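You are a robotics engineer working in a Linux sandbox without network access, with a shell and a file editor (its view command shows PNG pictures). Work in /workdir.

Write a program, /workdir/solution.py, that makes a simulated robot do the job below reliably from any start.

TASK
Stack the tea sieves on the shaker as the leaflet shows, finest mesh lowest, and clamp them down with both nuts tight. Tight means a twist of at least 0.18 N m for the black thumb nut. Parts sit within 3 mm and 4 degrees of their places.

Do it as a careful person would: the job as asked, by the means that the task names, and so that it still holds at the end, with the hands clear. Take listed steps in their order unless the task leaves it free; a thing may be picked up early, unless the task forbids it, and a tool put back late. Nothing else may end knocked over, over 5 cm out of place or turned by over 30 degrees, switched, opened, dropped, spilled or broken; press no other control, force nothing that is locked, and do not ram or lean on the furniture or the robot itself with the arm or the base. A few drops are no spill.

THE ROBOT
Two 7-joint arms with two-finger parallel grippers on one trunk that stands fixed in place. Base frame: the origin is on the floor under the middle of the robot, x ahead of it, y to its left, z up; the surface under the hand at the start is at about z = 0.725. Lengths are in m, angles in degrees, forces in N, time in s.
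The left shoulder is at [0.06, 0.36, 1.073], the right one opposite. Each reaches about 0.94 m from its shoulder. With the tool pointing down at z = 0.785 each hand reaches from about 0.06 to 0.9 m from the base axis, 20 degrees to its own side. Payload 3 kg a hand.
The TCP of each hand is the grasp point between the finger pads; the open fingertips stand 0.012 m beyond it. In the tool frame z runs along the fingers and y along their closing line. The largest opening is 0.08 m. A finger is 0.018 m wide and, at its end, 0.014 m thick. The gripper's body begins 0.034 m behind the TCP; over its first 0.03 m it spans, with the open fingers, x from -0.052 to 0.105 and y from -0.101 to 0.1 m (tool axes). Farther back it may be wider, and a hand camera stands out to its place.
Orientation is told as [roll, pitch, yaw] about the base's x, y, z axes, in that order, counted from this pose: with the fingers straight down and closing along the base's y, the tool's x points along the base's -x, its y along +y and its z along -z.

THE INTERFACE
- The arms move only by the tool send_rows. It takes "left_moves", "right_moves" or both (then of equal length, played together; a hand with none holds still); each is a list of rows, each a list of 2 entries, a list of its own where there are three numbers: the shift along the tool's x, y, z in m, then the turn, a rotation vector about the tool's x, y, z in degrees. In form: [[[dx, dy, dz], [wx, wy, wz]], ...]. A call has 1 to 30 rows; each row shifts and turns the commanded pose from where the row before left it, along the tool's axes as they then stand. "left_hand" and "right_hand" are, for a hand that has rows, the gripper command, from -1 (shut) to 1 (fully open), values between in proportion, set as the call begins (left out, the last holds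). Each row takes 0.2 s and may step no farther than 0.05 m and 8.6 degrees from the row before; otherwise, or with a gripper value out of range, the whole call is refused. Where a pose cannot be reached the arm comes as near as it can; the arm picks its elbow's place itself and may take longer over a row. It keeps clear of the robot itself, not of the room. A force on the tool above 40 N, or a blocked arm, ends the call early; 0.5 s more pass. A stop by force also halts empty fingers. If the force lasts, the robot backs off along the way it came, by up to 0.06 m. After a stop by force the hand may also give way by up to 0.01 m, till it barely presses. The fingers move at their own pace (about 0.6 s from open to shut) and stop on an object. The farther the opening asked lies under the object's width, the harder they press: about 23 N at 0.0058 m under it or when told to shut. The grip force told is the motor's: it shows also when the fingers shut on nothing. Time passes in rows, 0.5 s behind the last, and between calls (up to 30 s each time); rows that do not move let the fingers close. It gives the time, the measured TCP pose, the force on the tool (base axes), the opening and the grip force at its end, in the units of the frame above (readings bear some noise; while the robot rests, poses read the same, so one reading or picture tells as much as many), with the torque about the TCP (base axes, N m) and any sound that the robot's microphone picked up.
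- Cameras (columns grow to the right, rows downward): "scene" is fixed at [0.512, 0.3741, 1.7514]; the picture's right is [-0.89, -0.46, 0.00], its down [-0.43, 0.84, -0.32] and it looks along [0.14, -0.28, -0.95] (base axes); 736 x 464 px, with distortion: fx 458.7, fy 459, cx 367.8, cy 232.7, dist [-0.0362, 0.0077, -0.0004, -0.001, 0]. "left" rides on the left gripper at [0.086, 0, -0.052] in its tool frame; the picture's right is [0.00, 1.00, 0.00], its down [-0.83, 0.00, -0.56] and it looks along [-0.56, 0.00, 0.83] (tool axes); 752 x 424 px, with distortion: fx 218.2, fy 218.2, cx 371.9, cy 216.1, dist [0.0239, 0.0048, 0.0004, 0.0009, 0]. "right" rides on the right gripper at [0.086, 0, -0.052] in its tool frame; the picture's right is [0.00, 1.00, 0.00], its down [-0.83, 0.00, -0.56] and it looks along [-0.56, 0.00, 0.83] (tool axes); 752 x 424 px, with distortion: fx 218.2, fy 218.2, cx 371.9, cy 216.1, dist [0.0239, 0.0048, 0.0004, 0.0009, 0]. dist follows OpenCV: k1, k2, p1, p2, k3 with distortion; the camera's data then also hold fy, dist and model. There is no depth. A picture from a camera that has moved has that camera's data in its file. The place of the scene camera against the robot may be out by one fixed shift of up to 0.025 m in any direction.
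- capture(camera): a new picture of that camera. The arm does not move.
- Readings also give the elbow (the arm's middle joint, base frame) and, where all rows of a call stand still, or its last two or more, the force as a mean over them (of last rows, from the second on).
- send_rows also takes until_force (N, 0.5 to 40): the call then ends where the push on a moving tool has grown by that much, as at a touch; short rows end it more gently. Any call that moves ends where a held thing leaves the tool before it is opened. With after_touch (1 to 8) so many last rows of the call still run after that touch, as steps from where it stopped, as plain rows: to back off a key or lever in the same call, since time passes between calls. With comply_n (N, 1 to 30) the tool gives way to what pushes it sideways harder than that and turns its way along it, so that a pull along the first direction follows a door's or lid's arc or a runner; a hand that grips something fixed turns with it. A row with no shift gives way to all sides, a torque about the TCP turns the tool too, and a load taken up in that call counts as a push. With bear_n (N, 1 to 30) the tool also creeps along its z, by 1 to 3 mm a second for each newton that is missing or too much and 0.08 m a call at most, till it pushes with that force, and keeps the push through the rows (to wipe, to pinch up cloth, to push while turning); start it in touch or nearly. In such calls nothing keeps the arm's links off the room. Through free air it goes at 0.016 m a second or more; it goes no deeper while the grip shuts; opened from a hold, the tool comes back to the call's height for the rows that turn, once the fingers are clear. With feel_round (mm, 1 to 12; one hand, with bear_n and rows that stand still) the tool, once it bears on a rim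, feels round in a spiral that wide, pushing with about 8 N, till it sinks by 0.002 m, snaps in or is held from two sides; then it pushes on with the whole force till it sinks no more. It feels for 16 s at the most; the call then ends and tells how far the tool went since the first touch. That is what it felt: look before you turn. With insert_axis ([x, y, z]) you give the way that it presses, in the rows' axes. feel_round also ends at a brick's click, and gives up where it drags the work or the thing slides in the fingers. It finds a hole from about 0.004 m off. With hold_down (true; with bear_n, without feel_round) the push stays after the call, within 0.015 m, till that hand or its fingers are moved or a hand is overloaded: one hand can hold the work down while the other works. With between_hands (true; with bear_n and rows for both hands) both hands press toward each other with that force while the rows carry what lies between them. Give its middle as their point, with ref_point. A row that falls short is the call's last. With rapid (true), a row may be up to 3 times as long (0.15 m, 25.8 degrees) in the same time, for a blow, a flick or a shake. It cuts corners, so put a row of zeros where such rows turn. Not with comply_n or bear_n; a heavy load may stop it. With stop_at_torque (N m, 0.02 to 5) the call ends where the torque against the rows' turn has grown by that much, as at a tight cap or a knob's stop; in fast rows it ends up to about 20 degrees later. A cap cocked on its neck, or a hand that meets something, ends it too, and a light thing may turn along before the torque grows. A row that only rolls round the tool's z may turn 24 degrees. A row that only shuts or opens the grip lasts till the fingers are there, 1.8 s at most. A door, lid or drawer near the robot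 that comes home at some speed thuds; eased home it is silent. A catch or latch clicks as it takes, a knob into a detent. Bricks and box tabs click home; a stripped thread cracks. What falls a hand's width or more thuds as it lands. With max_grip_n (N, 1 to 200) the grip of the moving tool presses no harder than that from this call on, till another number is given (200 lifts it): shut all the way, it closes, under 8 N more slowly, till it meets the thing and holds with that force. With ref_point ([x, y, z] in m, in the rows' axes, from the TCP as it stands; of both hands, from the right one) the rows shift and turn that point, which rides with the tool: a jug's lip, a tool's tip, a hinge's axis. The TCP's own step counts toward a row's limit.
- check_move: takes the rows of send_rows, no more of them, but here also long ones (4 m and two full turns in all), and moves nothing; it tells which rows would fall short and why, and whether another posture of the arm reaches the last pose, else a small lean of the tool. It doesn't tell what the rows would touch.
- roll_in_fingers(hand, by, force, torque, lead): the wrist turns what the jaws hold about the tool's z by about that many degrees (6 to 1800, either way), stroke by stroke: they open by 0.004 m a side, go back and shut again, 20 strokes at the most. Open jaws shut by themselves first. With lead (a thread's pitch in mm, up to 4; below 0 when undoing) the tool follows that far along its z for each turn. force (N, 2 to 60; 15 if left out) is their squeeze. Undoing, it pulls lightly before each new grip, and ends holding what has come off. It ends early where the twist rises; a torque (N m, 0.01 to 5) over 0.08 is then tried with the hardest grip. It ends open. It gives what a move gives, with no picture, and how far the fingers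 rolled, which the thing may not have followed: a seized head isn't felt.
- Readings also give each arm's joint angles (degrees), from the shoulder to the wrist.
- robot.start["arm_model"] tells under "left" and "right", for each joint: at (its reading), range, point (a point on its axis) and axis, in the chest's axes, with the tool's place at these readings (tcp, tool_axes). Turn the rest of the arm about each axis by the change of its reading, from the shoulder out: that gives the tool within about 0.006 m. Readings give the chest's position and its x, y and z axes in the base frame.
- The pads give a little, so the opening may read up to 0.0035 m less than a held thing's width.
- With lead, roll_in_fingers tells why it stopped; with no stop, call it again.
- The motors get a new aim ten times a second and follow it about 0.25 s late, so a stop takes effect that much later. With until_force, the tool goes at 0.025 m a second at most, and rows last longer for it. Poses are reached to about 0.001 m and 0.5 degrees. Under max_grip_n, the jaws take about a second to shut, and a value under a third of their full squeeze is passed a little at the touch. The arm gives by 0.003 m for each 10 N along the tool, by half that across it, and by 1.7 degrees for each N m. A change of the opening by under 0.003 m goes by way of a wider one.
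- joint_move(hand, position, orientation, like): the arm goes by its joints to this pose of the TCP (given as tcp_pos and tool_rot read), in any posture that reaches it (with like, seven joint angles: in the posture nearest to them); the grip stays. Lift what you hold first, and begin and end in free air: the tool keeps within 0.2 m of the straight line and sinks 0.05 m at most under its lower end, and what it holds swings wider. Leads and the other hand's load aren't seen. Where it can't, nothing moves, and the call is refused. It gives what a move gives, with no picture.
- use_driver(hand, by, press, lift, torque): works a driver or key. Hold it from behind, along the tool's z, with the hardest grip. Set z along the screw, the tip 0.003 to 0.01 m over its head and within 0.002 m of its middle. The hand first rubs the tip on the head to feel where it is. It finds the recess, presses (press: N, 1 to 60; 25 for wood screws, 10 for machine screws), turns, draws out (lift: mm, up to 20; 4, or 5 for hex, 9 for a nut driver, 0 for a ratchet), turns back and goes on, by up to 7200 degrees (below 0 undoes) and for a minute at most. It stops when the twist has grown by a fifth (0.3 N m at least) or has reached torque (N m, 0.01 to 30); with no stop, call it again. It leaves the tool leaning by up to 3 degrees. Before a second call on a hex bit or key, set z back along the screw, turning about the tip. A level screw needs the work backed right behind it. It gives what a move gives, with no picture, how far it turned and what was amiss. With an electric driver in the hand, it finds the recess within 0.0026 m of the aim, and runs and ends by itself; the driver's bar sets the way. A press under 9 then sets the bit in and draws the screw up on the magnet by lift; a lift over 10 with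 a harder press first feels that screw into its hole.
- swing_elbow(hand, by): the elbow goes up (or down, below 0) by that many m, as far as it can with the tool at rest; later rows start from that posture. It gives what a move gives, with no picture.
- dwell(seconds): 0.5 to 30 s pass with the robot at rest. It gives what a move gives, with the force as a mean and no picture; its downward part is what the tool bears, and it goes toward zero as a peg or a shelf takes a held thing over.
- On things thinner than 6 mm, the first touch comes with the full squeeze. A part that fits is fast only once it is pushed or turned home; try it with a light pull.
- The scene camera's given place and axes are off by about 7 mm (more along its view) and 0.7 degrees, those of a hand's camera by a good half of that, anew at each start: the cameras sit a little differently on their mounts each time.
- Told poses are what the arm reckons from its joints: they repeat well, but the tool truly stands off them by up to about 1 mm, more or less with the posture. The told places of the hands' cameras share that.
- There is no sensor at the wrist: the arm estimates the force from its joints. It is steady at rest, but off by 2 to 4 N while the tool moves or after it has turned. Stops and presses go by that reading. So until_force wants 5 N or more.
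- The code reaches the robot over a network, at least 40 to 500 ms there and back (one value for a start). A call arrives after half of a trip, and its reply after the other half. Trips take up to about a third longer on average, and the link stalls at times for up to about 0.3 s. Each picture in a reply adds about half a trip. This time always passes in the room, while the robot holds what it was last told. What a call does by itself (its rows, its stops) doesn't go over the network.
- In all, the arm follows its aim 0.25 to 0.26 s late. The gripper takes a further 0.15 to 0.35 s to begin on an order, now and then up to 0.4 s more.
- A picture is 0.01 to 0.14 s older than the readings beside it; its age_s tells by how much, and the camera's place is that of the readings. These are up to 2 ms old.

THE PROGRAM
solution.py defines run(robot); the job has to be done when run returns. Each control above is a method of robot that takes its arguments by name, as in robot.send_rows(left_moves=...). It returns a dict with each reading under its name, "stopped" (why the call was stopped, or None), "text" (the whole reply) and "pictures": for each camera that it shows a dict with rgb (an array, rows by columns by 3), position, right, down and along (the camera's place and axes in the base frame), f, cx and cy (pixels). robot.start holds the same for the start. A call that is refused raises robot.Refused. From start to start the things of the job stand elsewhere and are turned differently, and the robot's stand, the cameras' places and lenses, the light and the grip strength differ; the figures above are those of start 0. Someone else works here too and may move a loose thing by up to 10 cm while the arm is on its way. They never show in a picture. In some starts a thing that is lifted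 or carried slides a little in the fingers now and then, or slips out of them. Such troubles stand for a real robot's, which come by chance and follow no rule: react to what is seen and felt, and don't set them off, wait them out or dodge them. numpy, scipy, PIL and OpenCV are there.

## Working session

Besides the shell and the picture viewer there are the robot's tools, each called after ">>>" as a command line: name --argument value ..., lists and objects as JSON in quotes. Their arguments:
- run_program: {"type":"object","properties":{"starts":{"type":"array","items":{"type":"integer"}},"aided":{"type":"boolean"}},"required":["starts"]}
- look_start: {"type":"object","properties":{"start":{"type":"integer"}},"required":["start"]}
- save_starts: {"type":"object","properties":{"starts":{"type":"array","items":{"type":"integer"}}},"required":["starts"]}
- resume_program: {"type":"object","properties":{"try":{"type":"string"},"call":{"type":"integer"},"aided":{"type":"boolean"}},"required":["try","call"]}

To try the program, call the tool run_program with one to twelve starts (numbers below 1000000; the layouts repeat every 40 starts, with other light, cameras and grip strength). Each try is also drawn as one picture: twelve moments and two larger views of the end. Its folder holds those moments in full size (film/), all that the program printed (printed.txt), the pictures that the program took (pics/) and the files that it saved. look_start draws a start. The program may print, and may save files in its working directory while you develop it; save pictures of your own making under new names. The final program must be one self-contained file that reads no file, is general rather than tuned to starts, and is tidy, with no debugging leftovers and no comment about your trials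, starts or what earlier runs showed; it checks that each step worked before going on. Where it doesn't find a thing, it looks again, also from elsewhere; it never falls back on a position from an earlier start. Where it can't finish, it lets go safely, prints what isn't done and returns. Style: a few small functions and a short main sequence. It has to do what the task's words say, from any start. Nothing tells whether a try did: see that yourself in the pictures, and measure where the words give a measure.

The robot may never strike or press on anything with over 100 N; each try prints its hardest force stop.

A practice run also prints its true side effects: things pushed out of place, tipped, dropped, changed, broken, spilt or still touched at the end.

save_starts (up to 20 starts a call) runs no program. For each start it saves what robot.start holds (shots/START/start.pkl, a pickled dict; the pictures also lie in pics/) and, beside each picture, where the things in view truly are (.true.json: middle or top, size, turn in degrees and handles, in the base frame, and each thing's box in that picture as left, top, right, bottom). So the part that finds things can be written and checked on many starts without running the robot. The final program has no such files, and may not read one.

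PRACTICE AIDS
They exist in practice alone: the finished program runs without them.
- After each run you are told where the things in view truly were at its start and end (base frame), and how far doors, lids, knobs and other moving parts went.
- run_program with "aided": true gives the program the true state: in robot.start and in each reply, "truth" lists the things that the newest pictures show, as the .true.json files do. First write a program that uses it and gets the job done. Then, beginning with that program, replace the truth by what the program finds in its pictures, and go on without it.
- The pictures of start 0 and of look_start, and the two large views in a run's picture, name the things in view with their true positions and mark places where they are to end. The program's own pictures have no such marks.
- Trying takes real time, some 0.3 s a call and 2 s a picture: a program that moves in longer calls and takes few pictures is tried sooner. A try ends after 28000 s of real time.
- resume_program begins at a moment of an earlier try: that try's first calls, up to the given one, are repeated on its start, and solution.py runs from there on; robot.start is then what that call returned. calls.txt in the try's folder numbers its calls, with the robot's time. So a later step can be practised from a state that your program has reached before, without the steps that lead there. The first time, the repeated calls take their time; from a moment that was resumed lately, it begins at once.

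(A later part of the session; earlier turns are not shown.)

```bash
cd /workdir && cat src/a_geom.py src/b_world.py src/c_arm.py
```

```text
"""Stacks the tea sieves on the shaker and clamps them down with the bar and both thumb nuts."""
from collections import namedtuple
from contextlib import suppress
from dataclasses import dataclass, field
from operator import itemgetter

import cv2
import numpy as np
from scipy.ndimage import maximum_filter
from scipy.spatial.transform import Rotation

# ---------------------------------------------------------------- the kit (m)

TABLE_Z, BOARD_Z, BASE_Z, ROD_TOP = 0.724, 0.732, 0.768, 0.974
ROD_Y, ROD_R = 0.076, 0.0036
BOARD_CENTRE, BOARD_HALF = np.array([-0.05, 0.0]), np.array([0.15, 0.368])
SIEVE_STEP, PITCH, THREAD_RUN = 0.030, 0.00125, 0.0078
UP = np.array([0.0, 0.0, 1.0])


class Trouble(Exception):
    """A step did not work out."""


# ---------------------------------------------------------------- poses

def unit(v):
    return v / np.maximum(np.linalg.norm(v, axis=-1, keepdims=True), 1e-12)


def dot(a, b):
    return (a * b).sum(-1, keepdims=True)


def pose(position=(0, 0, 0), turn=(0, 0, 0)):
    """4x4 poses from positions and rotation vectors (degrees), broadcast together."""
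    position, turn = np.broadcast_arrays(np.asarray(position, float), np.asarray(turn, float))
    out = np.zeros(position.shape[:-1] + (4, 4))
    out[..., :3, :3] = Rotation.from_rotvec(np.radians(turn.reshape(-1, 3))).as_matrix().reshape(out.shape[:-2] + (3, 3))
    out[..., :3, 3], out[..., 3, 3] = position, 1
    return out


def spun(degrees, axis=UP):
    return pose(turn=np.multiply.outer(degrees, axis))


def inverse(poses):
    return np.linalg.inv(poses)


def apply(poses, points):
    return points @ np.swapaxes(poses[..., :3, :3], -1, -2) + poses[..., None, :3, 3]


def turn_of(poses):
    return np.degrees(Rotation.from_matrix(poses[..., :3, :3]).as_rotvec())


def tilt_of(poses):
    return np.degrees(np.arccos(np.clip(poses[..., 2, 2], -1, 1)))


def moved(poses, shift):
    return pose(shift) @ poses


def swing(a, b):
    """The shortest rotation vector that turns direction a into direction b."""
    return unit(np.cross(a, b)) * np.degrees(np.arccos(np.clip(a @ b, -1, 1)))


DOWN = spun(180, (0, 1, 0))


# ---------------------------------------------------------------- the parts and the room

# The edges that a thing shows. Circles are (x, y, z, radius, side), walls (x, y, foot, top, radius), lines their two ends.
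Shape = namedtuple("Shape", "circles walls lines", defaults=((), (), ()))
NEAR, ALL, FAR = 1, 0, -1


def rectangle(x, y, z):
    corners = [(x, y, z), (-x, y, z), (-x, -y, z), (x, -y, z)]
    return list(zip(corners, corners[1:] + corners[:1]))


SHAKER_SHAPE = Shape([(0, 0, 0.005, 0.0558, FAR), (0, 0, 0, 0.0558, NEAR), (0, 0, 0.005, 0.0495, NEAR), (0, 0, 0, 0.0495, FAR)]
                     + [(0, y, ROD_TOP - BASE_Z, 0.003, ALL) for y in (ROD_Y, -ROD_Y)],
                     [(0, y, 0.01, ROD_TOP - BASE_Z, ROD_R) for y in (ROD_Y, -ROD_Y)], rectangle(0.0703, 0.10, -0.0033))
LEAFLET_SHAPE = Shape(lines=[(a[::-1], b[::-1]) for a, b in rectangle(0.16, 0.21, -0.003)])
SIEVE_SHAPE = Shape([(0, 0, 0.038, 0.0533, ALL), (0, 0, 0.037, 0.049, ALL), (0, 0, 0.0078, 0.0533, NEAR)], [(0, 0, 0.008, 0.038, 0.0533)])
LID_SHAPE = Shape([(0, 0, 0.011, 0.0529, FAR), (0, 0, 0.0096, 0.0527, NEAR), (0, 0, 0.0287, 0.0198, ALL), (0, 0, 0.011, 0.0198, NEAR)],
                  [(0, 0, 0.012, 0.028, 0.0198)])
BAR_SHAPE = Shape([(x, 0, 0.01, 0.0049, ALL) for x in (ROD_Y, -ROD_Y)], (), rectangle(0.092, 0.014, 0.01) + rectangle(0.092, 0.014, 0)
                  + [(a, a[:2] + (0.01,)) for a, _ in rectangle(0.092, 0.014, 0)])
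NUT_SHAPE = Shape([(0, 0, 0.016, 0.0152, ALL), (0, 0, 0.006, 0.0159, ALL), (0, 0, 0.016, 0.004, ALL), (0, 0, 0, 0.004, ALL),
                   (0, 0, 0, 0.0075, ALL)], [(0, 0, 0.006, 0.015, 0.016)])
HUES = {"blue": 215, "green": 123, "yellow": 48, "red": 4}


@dataclass(frozen=True)
class Kind:
    """A sort of part. Its frame lies at the middle of its foot; solids are (height of the centre, half sizes or radius and half height)."""
    shape: Shape
    solids: tuple
    patch: tuple
    holds: tuple
    leans: tuple
    width: tuple
    opening: float
    lead_in: float
    is_round: bool = True


SIEVE = Kind(SIEVE_SHAPE, solids=((0.019, (0.053, 0.019)),), patch=(0.051, 0, 0.027), holds=((0, 0.051, 0.024), (0, -0.051, 0.024)),
             leans=(0, 10, 20, 30), width=(0.001, 0.009), opening=0.024, lead_in=0.008)
LID = Kind(LID_SHAPE, solids=((0.0055, (0.053, 0.0055)), (0.02, (0.02, 0.009))), patch=(0.012, 0, 0.028), holds=((0, 0, 0.020),),
           leans=(0, 10, 20, 30), width=(0.034, 0.044), opening=0.056, lead_in=0.008)
BAR = Kind(BAR_SHAPE, solids=((0.005, (0.092, 0.014, 0.005)),), patch=(0.009, 0, 0.01),
           holds=((0, 0, 0.009), (0.025, 0, 0.009), (-0.025, 0, 0.009)),
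           leans=(0, 10, 20, 30), width=(0.023, 0.032), opening=0.038, lead_in=0.027, is_round=False)
NUT = Kind(NUT_SHAPE, solids=((0.011, (0.0155, 0.005)), (0.003, (0.0075, 0.003))), patch=(0.009, 0, 0.013), holds=((0, 0, 0.012),),
           leans=(0, 10, 15, 20, 25, 30, 35, 40, 45), width=(0.026, 0.035), opening=0.043, lead_in=0.010)


@dataclass(eq=False)
class Part:
    """A part, its seat in the shaker's frame, and where it was last seen."""
    name: str
    kind: Kind
    colour: str
    seat: np.ndarray
    pose: np.ndarray = None
    lost: bool = True
    seated: bool = False
    turned: float = 0.0
    tight: bool = False

    @property
    def place(self):
        """The seat, less the way that a nut has gone down its thread."""
        return moved(self.seat, -UP * min(self.turned * PITCH / 360, THREAD_RUN))


def kit():
    """The parts in the leaflet's order: the pan, then the sieves from the finest mesh up, the lid, the bar and the nuts."""
    parts = [Part("pan", SIEVE, "steel", np.eye(4))]
    parts += [Part(f"{colour} sieve", SIEVE, colour, pose((0, 0, i * SIEVE_STEP))) for i, colour in enumerate(HUES, 1)]
    parts += [Part("lid", LID, "black", pose((0, 0, 0.150))), Part("clamp bar", BAR, "steel", pose((0, 0, 0.179), (0, 0, 90)))]
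    return parts + [Part(f"{side} nut", NUT, "black", pose((0, y, 0.196))) for side, y in (("left", ROD_Y), ("right", -ROD_Y))]


def solids_of(kind, at):
    return [(at @ pose((0, 0, z)), np.array(half)) for z, half in kind.solids]


def room_round(shaker):
    """The table and the board, then what stands round them, as boxes."""
    boxes = [((0, 0, TABLE_Z - 0.5), (2, 2, 0.5)), ((*BOARD_CENTRE, TABLE_Z), (*BOARD_HALF, BOARD_Z - TABLE_Z)),
             ((-0.03, -0.56, TABLE_Z), (0.19, 0.145, 0.04)), ((0.35, -0.58, TABLE_Z), (0.18, 0.16, 0.18)),
             ((0.1, 0.84, 1), (0.3, 0.2, 1))]
    return [(pose(shaker[:3, 3] * (1, 1, 0) + centre), np.array(half)) for centre, half in boxes]


def shaker_solids(shaker):
    rig = [((0, 0, -0.0195), (0.07, 0.10, 0.0165)), ((0, 0, -0.0015), (0.056, 0.0015))]
    rig += [((0, y, 0.103), (ROD_R, 0.103)) for y in (ROD_Y, -ROD_Y)]
    return [(shaker @ pose(centre), np.array(half)) for centre, half in rig]


def distance(solids, points):
    """The signed distance from each point to the nearest solid."""
    best = np.full(points.shape[:-1], np.inf, np.float32)
    points = points.astype(np.float32)
    for at, half in solids:
        x, y, z = np.moveaxis((points - at[:3, 3].astype(np.float32)) @ at[:3, :3].astype(np.float32), -1, 0)
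        over = [np.abs(c) - np.float32(h) for c, h in zip((x, y, z) if len(half) == 3 else (np.hypot(x, y), z), half)]
        outside = np.sqrt(sum(np.maximum(o, 0) ** 2 for o in over))
        best = np.minimum(best, outside + np.minimum(np.maximum.reduce(over), 0))
    return best


def balls_of(kind):
    """Balls (x, y, z, radius) that fill the rim of a part."""
    z, (size, *_, radius) = kind.solids[0]
    if not kind.is_round:
        return np.array([(x, y, z, radius) for x in np.linspace(-0.087, 0.087, 19) for y in (-0.009, 0.009)])
    angles = np.arange(0, 2 * np.pi, radius / size * 0.7)
    return np.array([((size - radius) * np.cos(a), (size - radius) * np.sin(a), z, radius) for a in angles])


def gaps(solids, poses, balls):
    return (distance(solids, apply(poses, balls[:, :3])) - balls[:, 3]).min(-1)


# ---------------------------------------------------------------- the arms

UPPER_ARM, FOREARM, FOREARM_BEND = 0.3266, 0.3928, 0.2116
MOUNT = np.array([[0, -0.8273, -0.5618, 0.086], [1, 0, 0, 0], [0, -0.5618, 0.8273, -0.052], [0, 0, 0, 1]])
FOREARM_BALLS = np.array([(0, 0, 0.052), (0, 0.04, 0.054), (0, 0.078, 0.054), (0.05, 0.092, 0.036), (0.09, 0.088, 0.035),
                          (0.13, 0.08, 0.036), (0.17, 0.05, 0.048), (0.22, 0, 0.06), (0.28, 0, 0.06)])
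Posture = namedtuple("Posture", "elbow wrist fore inward roll room")


def hand_balls(sign):
    """Balls that cover the gripper's body, its camera and the wrist, in the tool frame."""
    body = [(0, y, -h, r) for h, r in ((0.055, 0.023), (0.082, 0.031)) for y in np.linspace(r - 0.103, 0.103 - r, 9)]
    body += [(x, y, -0.043, 0.009) for x in (-0.011, 0.011) for y in (-0.093, 0.093)]
    camera = [(x, 0, -0.065, 0.024) for x in (-0.034, 0.05, 0.091)]
    wrist = [(0, 0, -h, 0.047) for h in (0.13, 0.17, 0.21, 0.25, 0.28)] + [(0, sign * 0.06, -0.13, 0.036)]
    return np.array(body + camera + wrist)


def finger_balls(opening):
    """Balls that cover the fingers, in the tool frame."""
    back = ((0.004, 0.008), (0.010, 0.008), (0.013, 0), (0.016, -0.007), (0.019, -0.014), (0.022, -0.021), (0.022, -0.03))
    half = np.array([(x, opening / 2 + y, z, 0.004) for x in (-0.005, 0.005) for y, z in back])
    return np.vstack([half, half * (1, -1, 1, 1)])


class Arm:
    """One arm: its readings, a model of its links with the elbow up, and its plain moves."""

    def __init__(self, robot, side):
        self.robot, self.side = robot, side
        self.sign = 1 if side == "left" else -1
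        self.shoulder = np.array([0.06, 0.36 * self.sign, 1.073])
        self.camera_fix = np.eye(4)
        self.load = self.in_hand = None
        self.take(robot.start)

    def take(self, reply):
        self.reply = reply
        self.pose = pose(self.read("tcp_pos")) @ DOWN
        self.pose[:3, :3] = Rotation.from_euler("xyz", self.read("tool_rot"), degrees=True).as_matrix() @ DOWN[:3, :3]
        self.opening, self.roll = float(self.read("opening")), float(self.read("joint angles")[6])
        return reply

    def read(self, name):
        return np.array(self.reply[f"{self.side}_{name}"])

    def posture(self, poses):
        """Where the links lie at these tool poses, the wrist's roll, and the room to the joints' limits (below 0: out of reach)."""
        tcp, axis = poses[..., :3, 3], poses[..., :3, 2]
        fore = outward = unit((tcp - self.shoulder) * (1, 1, 0))
        for _ in range(4):
            lead = fore + 0.15 * outward
            offset = unit(lead - dot(lead, axis) * axis)
            wrist = tcp - 0.207 * axis - 0.088 * offset
            span = np.linalg.norm(wrist - self.shoulder, axis=-1, keepdims=True)
            along = (wrist - self.shoulder) / span
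            above = unit(UP - dot(UP, along) * along)
            angle = np.arccos(np.clip((FOREARM ** 2 + span ** 2 - UPPER_ARM ** 2) / (2 * FOREARM * span), -1, 1))
            fore = np.cos(angle + FOREARM_BEND) * along - np.sin(angle + FOREARM_BEND) * above
        roll = self.sign * np.degrees(np.arctan2(-dot(offset, poses[..., :3, 1]), -dot(offset, poses[..., :3, 0])))[..., 0]
        roll = (roll + 225) % 360 - 225
        room = np.minimum.reduce([0.708 - span[..., 0], span[..., 0] - 0.235, (144 - np.abs(roll + 45)) / 500,
                                  (dot(fore, offset)[..., 0] + 0.02) / 4])
        elbow = wrist - FOREARM * (np.cos(angle) * along - np.sin(angle) * above)
        return Posture(elbow, wrist, fore, self.sign * np.cross(axis, offset), roll, room)

    def clearance(self, solids, poses):
        """The smallest gap between the solids and the hand, wrist or forearm."""
        arm = self.posture(poses)
        links = arm.wrist[..., None, :] + FOREARM_BALLS[:, :2] @ np.stack([-arm.fore, arm.inward], -2)
        return np.minimum((distance(solids, links) - FOREARM_BALLS[:, 2]).min(-1) - 0.012,
                          gaps(solids, poses, hand_balls(self.sign)) - 0.003)

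    def line(self, start, goal, step=0.035, turn=8.0, roll=None):
        """Poses along a straight move; the wrist rolls the way that its joint allows."""
        tip = swing(start[:3, 2], goal[:3, 2])
        spin = turn_of(inverse(pose(turn=tip) @ start) @ goal)[2]
        roll = self.posture(start).roll if roll is None else roll
        spin += 360 * np.round((self.sign * (roll - self.posture(goal).roll) - spin) / 360)
        shift = goal[:3, 3] - start[:3, 3]
        count = int(max(np.linalg.norm(shift) / step, np.hypot(np.linalg.norm(tip), spin) / turn)) + 1
        share = np.arange(1, count + 1) / count
        poses = spun(share, tip) @ start @ spun(share * spin)
        poses[:, :3, 3] = start[:3, 3] + np.outer(share, shift)
        return poses

    def play(self, poses, opening=None, start=None, **options):
        """Runs through the poses, counted from start or from where the tool is; returns why it was stopped, or None."""
        steps = inverse(np.concatenate([[self.pose if start is None else start], poses[:-1]])) @ poses
        rows = [[step[:3, 3].tolist(), turn.tolist()] for step, turn in zip(steps, turn_of(steps))]
        if opening is not None:
            options[f"{self.side}_hand"] = opening / 0.04 - 1
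        for first in range(0, len(rows), 30):
            if self.take(self.robot.send_rows(**{f"{self.side}_moves": rows[first:first + 30]}, **options))["stopped"]:
                break
        if self.load and ("left the tool" in str(self.reply["stopped"]) or self.opening < self.load.kind.width[0]):
            self.load.pose, self.load.lost, self.load = self.pose @ self.in_hand, True, None
            raise Trouble("it slipped out of the fingers")
        return self.reply["stopped"]

    def slide(self, goal, step=0.02, **options):
        return self.play(self.line(self.pose, goal, step), **options)

    def settle(self, goal):
        """Goes to the goal, and once more if friction left the tool off it."""
        self.slide(goal)
        if np.linalg.norm(goal[:3, 3] - self.pose[:3, 3]) > 0.0007:
            self.slide(goal)

    def is_at(self, goal):
        return np.linalg.norm(goal[:3, 3] - self.pose[:3, 3]) < 0.006 and np.linalg.norm(turn_of(inverse(goal) @ self.pose)) < 3

    def grip(self, opening, **options):
        self.play(np.array([self.pose]), opening, **options)

    def rest(self):
        self.take(self.robot.dwell(seconds=0.5))

    def press(self, **options):
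        """Bears straight down on what is under the tool."""
        self.play(np.array([self.pose] * 3), bear_n=8, insert_axis=(-UP @ self.pose[:3, :3]).tolist(), **options)

    def raise_elbow(self):
        if np.linalg.norm(self.read("elbow") - self.posture(self.pose).elbow) > 0.05:
            self.take(self.robot.swing_elbow(hand=self.side, by=0.3))
```

```bash
cd /workdir && cat src/d_plan.py
```

```text
# ---------------------------------------------------------------- planning

APPROACH = 0.035
HOVER = 0.025
SAFE_GAP = 0.012
EASES = [(rise, roll) for rise in (0, 0.003) for roll in (0,)]


@dataclass
class Plan:
    """One carry: the arm, the tool's pose at the part, and the part's and the tool's pose at the goal."""
    cost: float
    arm: Arm
    pick: np.ndarray
    goal: np.ndarray
    place: np.ndarray


@dataclass
class Cell:
    """What is known of the workplace; balked holds the tool poses that were tried and not reached."""
    robot: object
    arms: list
    parts: list = field(default_factory=kit)
    room: list = field(default_factory=list)
    shaker: np.ndarray = None
    leaflet: np.ndarray = None
    balked: list = field(default_factory=list)

    def things(self, without=None, stacked=False, shaker=None):
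        """The shaker, the leaflet and the parts as solids; with stacked, as they will be once the sieves and the lid are on."""
        shaker = self.shaker if shaker is None else shaker
        solids = shaker_solids(shaker) + [(self.leaflet, np.array([0.003, 0.21, 0.16]))] * (self.leaflet is not None)
        for part in self.parts:
            if part is not without and not part.lost:
                solids += solids_of(part.kind, shaker @ part.place if part.seated or stacked and part.kind in (SIEVE, LID) else part.pose)
        return solids

    def solids(self, without=None, stacked=False):
        """Everything to keep clear of; while a part is lost, that takes in a layer all over the table."""
        layer = [(pose(TABLE_Z * UP), np.array([2, 2, 0.07]))] * any(part.lost for part in self.parts)
        return self.room + layer + self.things(without, stacked)

    def other(self, arm):
        return self.arms[1 - self.arms.index(arm)]


def holds_of(kind, rise=0.0, roll=0.0):
    """Tool poses in the part's frame: a row for each hold and lean, a column for each turn of the part."""
    holds = []
    for point in kind.holds:
        for lean in sorted({*kind.leans, *(-a for a in kind.leans)}):
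            raised = np.add(point, UP * (rise + 0.003 * abs(np.sin(np.radians(lean)))))
            holds.append(pose(raised, (roll, 0, 0)) @ spun(lean, (0, 1, 0)) @ DOWN @ pose((0, 0, -0.005)))
    return spun(np.arange(0, 360, 10 if kind.is_round else 180)) @ np.array(holds)[:, None]


def backed_off(tools, by):
    """The tool drawn back, as nearly upward as the fingers allow."""
    closing = tools[..., :3, 1]
    return moved(tools, unit(UP - dot(UP, closing) * closing) * by)


def pose_costs(cell, arm, solids, tools, opening, approach):
    """How awkward each tool pose is, with the way down to it; infinite where it is out of reach or touches something."""
    way = np.stack([tools, backed_off(tools, approach)], -3)
    room = arm.posture(way).room.min(-1)
    costs = np.full(room.shape, np.inf)
    way, spare = way[room > 0], room[room > 0]
    gap = arm.clearance(solids, way).min(-1)
    tips = gaps(solids, way, finger_balls(opening)).min(-1)
    cost = (60 * np.maximum(0.025 - gap, 0) + 25 * np.maximum(0.035 - spare, 0) + 150 * np.maximum(0.005 - tips, 0)
            + (180 - tilt_of(way[:, 0])) / 40)
    for balked in cell.balked:
        cost += 3 * (np.abs(way[:, 0] - balked) * (1, 1, 1, 10) < 0.3).all((1, 2))
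    costs[room > 0] = np.where((gap > -0.005) & (tips > -0.0005), cost + 400 * np.maximum(-gap, 0), np.inf)
    return costs


def plans_for(cell, solids, kind, start, goal, rise=0.0, roll=0.0):
    """Ways to carry a part from start to goal in one hand, the least awkward first."""
    at_start, at_goal, plans = start @ holds_of(kind, rise, roll), goal @ holds_of(kind, rise), []
    for arm in cell.arms:
        picks = pose_costs(cell, arm, solids, at_start, kind.opening, APPROACH)
        for row in np.flatnonzero(np.isfinite(picks).any(1)):
            places = pose_costs(cell, arm, solids, at_goal[row], kind.opening, kind.lead_in + HOVER)
            first, last = arm.posture(at_start[row]).roll[:, None], arm.posture(at_goal[row]).roll
            total = picks[row][:, None] + places + np.abs(first - last) / 1500 + (np.abs(first + 45) + np.abs(last + 45)) / 2000
            i, j = np.unravel_index(total.argmin(), total.shape)
            off_centre = abs((inverse(start) @ at_start[row, 0])[0, 3]) * (not kind.is_round)
            cost = total[i, j] + 20 * off_centre + 100 * rise + abs(roll) / 20 - 0.2 * arm.sign * (start[1, 3] + goal[1, 3])
            if np.isfinite(cost):
                plans.append(Plan(cost, arm, at_start[row, i], goal, at_goal[row, j]))
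    return sorted(plans, key=lambda plan: plan.cost)


def first_routed(cell, part, plans):
    """The first plan for which there is also a way to the part and on to the goal."""
    for plan in plans[:12]:
        arm, lifted = plan.arm, backed_off(plan.pick, APPROACH)
        hover = moved(plan.place, UP * (part.kind.lead_in + HOVER))
        load = np.vstack([finger_balls(part.kind.width[1]), load_balls(part.kind, inverse(plan.place) @ plan.goal)])
        if (route(cell, arm, cell.solids(part), parked(arm), lifted, finger_balls(part.kind.opening))
                and route(cell, arm, cell.solids(part), lifted, hover, load)):
            return plan
    return None


def plans_to_seat(cell, part, start):
    return plans_for(cell, cell.solids(part, stacked=part.kind in (BAR, NUT)), part.kind, start, cell.shaker @ part.seat)


def free_spots(cell, part):
    """Flat places on the board with room round them, the handiest first."""
    board = cell.room[1][0][:3, 3]
    across, along = np.meshgrid(np.arange(-0.124, 0.13, 0.02), np.arange(-0.32, 0.33, 0.04))
    offsets = np.c_[across.ravel(), along.ravel(), np.full(across.size, BOARD_Z - TABLE_Z)]
    turns = spun([90] if part.kind.is_round else [90, 45, 0, 135])
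    spots = (pose(board + offsets)[:, None] @ turns).reshape(-1, 4, 4)
    balls = balls_of(part.kind)
    extent = np.abs(apply(spots, balls[:, :3]) - board)[..., :2] + balls[:, 3:]
    spots = spots[(extent < BOARD_HALF - 0.008).all((1, 2)) & (gaps(cell.room[2:] + cell.things(part), spots, balls) > 0.015)]
    from_front = np.linalg.norm(spots[:, :2, 3] - cell.shaker[:2, 3] - (-0.17, 0), axis=1)
    return spots[np.argsort(from_front + 0.5 * np.linalg.norm(spots[:, :2, 3] - part.pose[:2, 3], axis=1))]


def relay_plan(cell, part):
    """A way to lay the part on a free spot from which it can go to its seat, or None."""
    solids, spots = cell.solids(part), []
    for spot in free_spots(cell, part)[:80]:
        spots += [(onward.cost + 0.03 * len(spots), spot) for onward in plans_to_seat(cell, part, spot)[:1]]
        if len(spots) == 10:
            break
    spots = [spot for _, spot in sorted(spots, key=lambda entry: entry[0])]
    eases = [(plan.cost, ease) for ease in EASES for plan in plans_for(cell, solids, part.kind, part.pose, part.pose, *ease)[:1]]
    for _, ease in sorted(eases) + [(0, ease) for ease in EASES]:
        for spot in spots[:4]:
            plan = first_routed(cell, part, plans_for(cell, solids, part.kind, part.pose, spot, *ease))
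            if plan:
                return plan
    return None


def parked(arm):
    return pose((0.34, 0.45 * arm.sign, 1.22), (0, 0, -45 * arm.sign)) @ DOWN


def load_balls(kind, in_hand):
    balls = balls_of(kind)
    return np.c_[apply(in_hand, balls[:, :3]), balls[:, 3]]


def route(cell, arm, solids, start, goal, balls, roll=None):
    """Stops for a way from start to goal that keeps the arm and the balls in its hand clear, as low as may be; or None."""
    def gap(poses):
        return np.minimum(arm.clearance(solids, poses), gaps(solids, poses, balls))

    def is_free(a, b, margin):
        key = a.tobytes(), b.tobytes()
        if key not in known:
            way = arm.line(a, b, 0.012, 4, roll if a is start else None)
            known[key] = arm.posture(way).room.min() > least_room and gap(way).min() > margin
        return known[key]

    ends, known = np.array([start, goal]), {}
    margins, least_room = np.minimum(gap(ends), SAFE_GAP) - 0.005, min(arm.posture(ends).room.min(), 0) - 0.004
    vias = [None] + [cell.shaker[:2, 3] + (-0.17, y) for y in (0, 0.15 * arm.sign)] + [arm.shoulder[:2] + (0.42, 0)]
    exits = [[(by, moved(end, by * way)) for way in (UP, -end[:3, 2])[:1 + (end[2, 2] > -0.98)]
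              for by in np.arange(0.04, 1.16 - end[2, 3], 0.04)] for end in (start, goal)]
    options = [(up + down + 0.1 * (via is not None), first, via, last)
               for up, first in [(0, start)] + exits[0] for down, last in [(0, goal)] + exits[1] for via in vias]
    for _, first, via, last in sorted(options, key=lambda option: option[0]):
        middle = [first] + ([] if via is None else [moved(last, np.r_[via - last[:2, 3], 0])]) + [last]
        if ((first is start or is_free(start, first, margins[0])) and (last is goal or is_free(last, goal, margins[1]))
                and all(is_free(a, b, SAFE_GAP) for a, b in zip(middle, middle[1:]))):
            return middle[first is start:] + [goal] * (last is not goal)
    return None


def viewpoint(cell, arm, target, reach, yaw):
    """A free tool pose from which the camera sees the target from this far, turned about as asked; or None."""
    yaws = np.arange(-180, 180, 15)
    tools = spun(yaws)[:, None] @ spun(np.arange(-40, 41, 10), (0, 1, 0)) @ DOWN
    sight = tools[..., :3, :3] @ (-0.47, 0, 0.883)
    tools[..., :3, 3] = target - sight * reach - tools[..., :3, :3] @ MOUNT[:3, 3]
    solids = cell.solids()
    costs = pose_costs(cell, arm, solids, tools, arm.opening, 0.01) + np.abs((yaws[:, None] - yaw + 180) % 360 - 180) / 60
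    costs += 3 * (distance(solids, target - sight[..., None, :] * np.arange(0.05, reach, 0.01)[:, None]).min(-1) < 0.01)
    costs[np.minimum(arm.clearance(solids, tools), gaps(solids, tools, finger_balls(arm.opening))) < 0.02] = np.inf
    return tools.reshape(-1, 4, 4)[costs.argmin()] if np.isfinite(costs.min()) else None


def stroke_plan(cell, nut):
    """The best stroke for turning a nut down its rod: the arm, the tool's first pose in the nut's frame, and the sweep."""
    holds, best = holds_of(NUT)[:, ::-1], (-np.inf, None, None, 0)
    for arm in cell.arms:
        tools = moved(cell.shaker @ nut.seat @ holds, -0.007 * UP)
        costs, rolls = pose_costs(cell, arm, cell.solids(nut), tools, NUT.opening, APPROACH), arm.posture(tools).roll
        for row, first in zip(*np.nonzero(costs < 2.2)):
            cost, roll = np.roll(costs[row], -first), np.roll(rolls[row], -first)
            count = np.argmin(np.r_[(cost < 2.2) & (np.abs(np.diff(roll, prepend=roll[0])) < 40), False])
            if count > 8 and np.log(count) - cost[:count].mean() > best[0]:
                best = (np.log(count) - cost[:count].mean(), arm, holds[row, first], 10 * (count - 1))
    if best[1] is None:
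        raise Trouble("no hand has room to turn it")
    return best[1:]
```

```bash
cd /workdir && cat src/g_act.py
```

```text
# ---------------------------------------------------------------- getting about and looking

def travel(cell, arm, goal, without=None, opening=None):
    """Takes the arm and its load to the goal on a clear way; empty fingers get the opening asked."""
    opening = arm.opening if opening is None else opening
    balls = finger_balls(min(opening, arm.opening))
    if arm.load:
        balls = np.vstack([balls, load_balls(arm.load.kind, arm.in_hand)])
    stops = route(cell, arm, cell.solids(without), arm.pose, goal, balls, arm.roll)
    for stop in stops or ():
        arm.raise_elbow()
        narrower = opening if opening < arm.opening - 0.003 else None
        if arm.play(arm.line(arm.pose, stop, roll=arm.roll), narrower) or not (arm.is_at(stop) or not arm.slide(stop)):
            break
    if not arm.is_at(goal):
        cell.balked.append(goal)
        raise Trouble(arm.reply["stopped"] or "the hand did not get there")
    if opening > arm.opening + 0.003:
        arm.grip(opening)


def park(cell, arm):
    if not arm.is_at(parked(arm)):
        travel(cell, arm, parked(arm))


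def reach(cell, arm, goal, without=None, opening=None):
    park(cell, cell.other(arm))
    travel(cell, arm, goal, without, opening)


def views_of(cell, arm, target, stands):
    """Pictures of the target from those stands (distance, turn of the hand) that the arm can get to."""
    views = []
    for far, yaw in stands:
        tool = viewpoint(cell, arm, target, far, yaw * arm.sign)
        if tool is not None:
            with suppress(Trouble):
                reach(cell, arm, tool)
                views.append(View(arm))
    return views


def overview(arm, ahead, aside):
    """A picture from high above the table."""
    arm.slide(moved(arm.pose, UP * max(1.13 - arm.pose[2, 3], 0)), 0.035)
    arm.slide(pose((ahead, aside * arm.sign, 1.13)) @ DOWN, 0.035)
    return View(arm)


def survey(cell):
    """Finds the shaker, sets both cameras right by it, and finds the leaflet and the parts."""
    views = []
    for ahead, aside in ((0.48, 0.18), (0.62, 0.18), (0.34, 0.25), (0.55, 0.4)):
        views += [overview(arm, ahead, aside) for arm in cell.arms]
        cell.shaker = find_shaker(views[-2:])
        if cell.shaker is not None:
            break
    else:
        raise Trouble("the shaker is not in sight")
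    for arm in cell.arms:
        cell.room, cell.leaflet = room_round(cell.shaker), find_leaflet(cell, views)
        views += views_of(cell, arm, cell.shaker[:3, 3], ((0.34, 45), (0.24, -45), (0.34, -135), (0.24, 135)))
        if calibrate(cell, arm, [view for view in views if view.arm is arm]) < 0.45:
            raise Trouble(f"the {arm.side} camera does not make out the shaker")
    find_parts(cell, views)
    left, right = cell.parts[-2:]
    if not (left.lost or right.lost) and left.pose[1, 3] < right.pose[1, 3]:
        left.pose, right.pose = right.pose, left.pose


def nearer_arm(cell, point):
    return cell.arms[int(point[1] < 0)]


def search(cell, part):
    """Looks for a lost part: first round its last place, then over the whole table."""
    places = [] if part.pose is None else [part.pose[:2, 3]]
    places += [cell.shaker[:2, 3] + offset for offset in ((-0.15, 0.25), (-0.15, -0.25), (0.05, 0.3), (0.05, -0.25), (-0.15, 0), (0.1, 0))]
    tops = [at[2, 3] + half[-1] for other in cell.parts if other.seated and other.kind is not NUT
            for at, half in solids_of(other.kind, cell.shaker @ other.seat)]
    for place in places:
        views = views_of(cell, nearer_arm(cell, place), np.r_[place, BOARD_Z], ((0.34, 30), (0.34, -60), (0.34, -150)))
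        if views:
            find_parts(cell, views, [BASE_Z] + tops[-3:])
        if not part.lost:
            return
    raise Trouble(f"the {part.name} is not in sight")


def look_at(cell, part, views):
    """Brings the part's pose up to date from near pictures."""
    seen = spot(cell, part, part.pose, views)
    if seen is None:
        part.lost, part.seated = True, False
        raise Trouble("it is not where it was")
    part.pose = seen


# ---------------------------------------------------------------- carrying

def differs(a, b, shift, turn):
    return np.linalg.norm(a[:3, 3] - b[:3, 3]) > shift or np.linalg.norm(turn_of(inverse(a) @ b)) > turn


def aligned(kind, goal, at):
    """The goal, turned about its axis as far as the part's shape allows to match the part's pose."""
    offset = inverse(goal) @ at
    yaw = np.degrees(np.arctan2(offset[1, 0] - offset[0, 1], offset[0, 0] + offset[1, 1]))
    return goal @ spun(yaw if kind.is_round else 180 * round(yaw / 180))


def pick(cell, part, plan):
    """Goes to the part, looks whether it is still there, grips it and lifts it."""
    arm, kind, expected = plan.arm, part.kind, part.pose
    reach(cell, arm, backed_off(plan.pick, APPROACH), opening=kind.opening)
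    look_at(cell, part, [View(arm)])
    if differs(aligned(kind, part.pose, expected), expected, 0.008, 8):
        raise Trouble("it lies otherwise than was thought")
    tool = aligned(kind, part.pose, expected) @ inverse(expected) @ plan.pick
    arm.slide(backed_off(tool, 0.025))
    arm.slide(tool, 0.005, until_force=10)
    if np.linalg.norm(arm.pose[:3, 3] - tool[:3, 3]) > 0.003:
        cell.balked.append(plan.pick)
        raise Trouble("the fingers met something on the way down")
    arm.grip(0)
    if not kind.width[0] < arm.opening < kind.width[1]:
        raise Trouble("the fingers did not close on it")
    arm.load, arm.in_hand = part, inverse(arm.pose) @ part.pose
    arm.slide(backed_off(arm.pose, APPROACH), 0.012)
    check_load(cell, arm)


def check_load(cell, arm):
    """Makes sure that the part is in the hand, and measures how it sits there; returns the picture."""
    part, view = arm.load, View(arm)
    seen = spot(cell, part, view.tool @ arm.in_hand, [view])
    if seen is None:
        raise Trouble("it is not in the hand as it should be")
    part.pose, arm.in_hand = seen, inverse(view.tool) @ seen
    return view


def tool_for(arm, goal, near):
    """The tool's pose that brings the load to the goal, turned about as the pose near is."""
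    return aligned(arm.load.kind, goal, near @ arm.in_hand) @ inverse(arm.in_hand)


def lower(arm, place, lead_in):
    """Lowers the load until it bears, feeling for the way in if it stops short; returns whether it is down."""
    def is_down():
        return arm.pose[2, 3] - place[2, 3] < 0.003

    arm.settle(moved(place, UP * (lead_in + 0.004)))
    arm.slide(moved(place, -0.004 * UP), 0.004, until_force=6)
    if not is_down():
        arm.press()
    if not is_down():
        arm.press(feel_round=4)
    return is_down()


def release(arm):
    part, arm.load = arm.load, None
    part.pose = arm.pose @ arm.in_hand
    arm.grip(part.kind.opening)
    arm.slide(backed_off(arm.pose, APPROACH))


def put(cell, arm, goal, place):
    """Carries the load to the goal, lines it up by sight, sets it down and looks where it came to rest."""
    part, kind, on_shaker = arm.load, arm.load.kind, inverse(cell.shaker) @ goal
    for _ in range(3):
        reach(cell, arm, moved(tool_for(arm, cell.shaker @ on_shaker, place), UP * (kind.lead_in + HOVER)), part)
        track_shaker(cell, part, check_load(cell, arm))
        if lower(arm, tool_for(arm, cell.shaker @ on_shaker, place), kind.lead_in):
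            break
        arm.slide(moved(arm.pose, UP * HOVER))
    else:
        raise Trouble("it does not go down into its place")
    release(arm)
    view = View(arm)
    look_at(cell, part, [view])
    track_shaker(cell, part, view)


def set_aside(cell, arm):
    """Lays the load on a free spot, or failing that on what is under it."""
    part = arm.load
    for goal in free_spots(cell, part)[:60]:
        tools = goal @ spun(np.arange(0, 360, 10 if part.kind.is_round else 180)) @ inverse(arm.in_hand)
        costs = pose_costs(cell, arm, cell.solids(part), tools, part.kind.opening, APPROACH)
        if costs.min() < 3:
            with suppress(Trouble):
                reach(cell, arm, moved(tools[costs.argmin()], UP * APPROACH), part)
            break
    if arm.load:
        arm.slide(moved(arm.pose, UP * (TABLE_Z - 0.005 - (arm.pose @ arm.in_hand)[2, 3])), 0.005, until_force=6)
        release(arm)


def let_go(cell, arm):
    """Frees the hand and draws it back."""
    with suppress(Trouble):
        if arm.load:
            set_aside(cell, arm)
        elif not arm.is_at(parked(arm)):
            if arm.read("gripper_force") > 5:
                arm.grip(arm.opening + 0.012)
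            arm.slide(backed_off(arm.pose, 0.025))


def lay_ready(cell, part):
    """Moves a part to a flat, free spot if it lies askew or will be out of reach beside the full stack."""
    views = views_of(cell, nearer_arm(cell, part.pose[:3, 3]), part.pose[:3, 3], [(0.15, -45)])
    if views:
        look_at(cell, part, views)
    if tilt_of(part.pose) > 6 or not plans_to_seat(cell, part, part.pose):
        plan = relay_plan(cell, part)
        if plan:
            pick(cell, part, plan)
            put(cell, plan.arm, plan.goal, plan.place)


def is_seated(cell, part):
    shift, turn = (0.005, 10) if part.kind is NUT else (0.0035, 3)
    return part.seated or not differs(aligned(part.kind, cell.shaker @ part.seat, part.pose), part.pose, shift, turn)


def seat(cell, part):
    """Brings a part to its seat, by way of a free spot if one hand cannot do it at one go."""
    for _ in range(3):
        if is_seated(cell, part):
            part.seated = True
            return
        plan = first_routed(cell, part, plans_to_seat(cell, part, part.pose)) or relay_plan(cell, part)
        if plan is None:
            raise Trouble("no hand can take it to its place")
        pick(cell, part, plan)
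        put(cell, plan.arm, plan.goal, plan.place)
    raise Trouble("it does not sit right")


# ---------------------------------------------------------------- the nuts

NEAR_BAR, LEAST_TIGHT, MOST_TURN = 1900, 2400, 4300


def arc(axis, hold, first, last, step, sunk, fall=PITCH / 360):
    """Tool poses for turning clockwise about the axis from one angle to another, going down with the thread."""
    angles = np.linspace(first, last, int(abs(last - first) / step) + 2)
    return moved(axis @ spun(-angles) @ hold, np.outer(np.minimum(sunk + (angles - first) * fall, THREAD_RUN), -UP))


def slips(arm, axis, hold, first, sunk):
    """Turns on in short steps. Once the nut is tight, its corners pass under the pads and work the jaws open and shut."""
    poses, openings = arc(axis, hold, first, first + 70, 8, sunk), [arm.opening]
    for start, goal in zip(poses, poses[1:]):
        if arm.play(np.array([goal]), start=start):
            raise Trouble(arm.reply["stopped"])
        openings.append(arm.opening)
    changes = np.diff(openings)
    return min(changes[changes > 0].sum(), -changes[changes < 0].sum()) > 0.0006


def axis_of(cell, nut, arm, hold, sweep):
    """The nut's seat, centred by a look from each end of the stroke; the look also shows whether it has gone down its thread."""
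    axis, views = cell.shaker @ nut.seat, []
    for angle in (min(sweep, 180), 0):
        reach(cell, arm, backed_off(axis @ spun(-angle) @ hold, APPROACH), opening=NUT.opening)
        views.append(View(arm))
    nut.pose = cell.shaker @ nut.place
    look_at(cell, nut, views)
    *off, up = (nut.pose - cell.shaker @ nut.place)[:3, 3] + 0.011 * (nut.pose[:3, 2] - UP)
    if np.hypot(*off) > 0.005 or tilt_of(nut.pose) > 10:
        nut.seated, nut.turned = False, 0
        raise Trouble("it is not on its rod")
    if abs(up) > 0.003:
        nut.turned = max((axis - nut.pose)[2, 3], 0) * 360 / PITCH
    return moved(axis, (*off, 0))


def turn_nut(cell, nut, until_tight):
    """Turns a nut down, stroke by stroke: to just above the bar, or until it is tight."""
    seat(cell, nut)
    arm, hold, sweep = stroke_plan(cell, nut)
    axis, step, first, tight = axis_of(cell, nut, arm, hold, sweep), 16 if tilt_of(hold) > 179.5 else 8, 0, False
    while not tight if until_tight else nut.turned < NEAR_BAR:
        if nut.turned > MOST_TURN:
            raise Trouble("it does not get tight")
        sunk, feeling = nut.turned * PITCH / 360, until_tight and nut.turned + sweep > LEAST_TIGHT
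        last = sweep - 70 * feeling if until_tight else min(sweep, NEAR_BAR - nut.turned)
        back = arc(axis, hold, first, 0, 1.4 * step if step > 8 else step, sunk, 0)
        if (arm.play(back) if first else arm.slide(back[-1], 0.005, until_force=10)):
            raise Trouble("the fingers met something beside the nut")
        arm.settle(back[-1])
        arm.grip(0)
        if not NUT.width[0] < arm.opening < NUT.width[1]:
            raise Trouble("the fingers did not close on it")
        if arm.play(arc(axis, hold, 0, last, step, sunk)[1:], start=back[-1]):
            raise Trouble(arm.reply["stopped"])
        tight = feeling and slips(arm, axis, hold, last, sunk + last * PITCH / 360)
        first = last + 70 * feeling
        nut.turned += first
        arm.grip(NUT.opening)
    arm.slide(backed_off(arm.pose, APPROACH))
    nut.tight = tight


def run_down(cell, nut):
    turn_nut(cell, nut, until_tight=False)


def tighten(cell, nut):
    turn_nut(cell, nut, until_tight=True)


# ---------------------------------------------------------------- the job

def persist(cell, step, part):
    """Does a step; after a trouble the hands are freed, what is lost is looked for, and the step is tried again."""
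    for _ in range(8):
        for other in cell.parts:
            if other.lost:
                search(cell, other)
        try:
            return step(cell, part)
        except Trouble as trouble:
            print(f"{part.name}: {trouble}")
            for arm in cell.arms:
                let_go(cell, arm)
    raise Trouble(f"gave up on the {part.name}")


def run(robot):
    cell = Cell(robot, [Arm(robot, "left"), Arm(robot, "right")])
    *stack, bar, left_nut, right_nut = cell.parts
    try:
        survey(cell)
        for part in (right_nut, left_nut, bar):
            persist(cell, lay_ready, part)
        for part in (*stack, bar):
            persist(cell, seat, part)
        for nut in (left_nut, right_nut):
            persist(cell, run_down, nut)
        for nut in (right_nut, left_nut, right_nut):
            persist(cell, tighten, nut)
        print("Done: the sieves are stacked and both nuts are tight.")
    except Trouble as trouble:
        undone = [part.name for part in cell.parts if not part.seated or part.kind is NUT and not part.tight]
        print(f"Not done ({trouble}):", ", ".join(undone))
    for arm in cell.arms if cell.room else ():
        with suppress(Trouble):
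            park(cell, arm)
```

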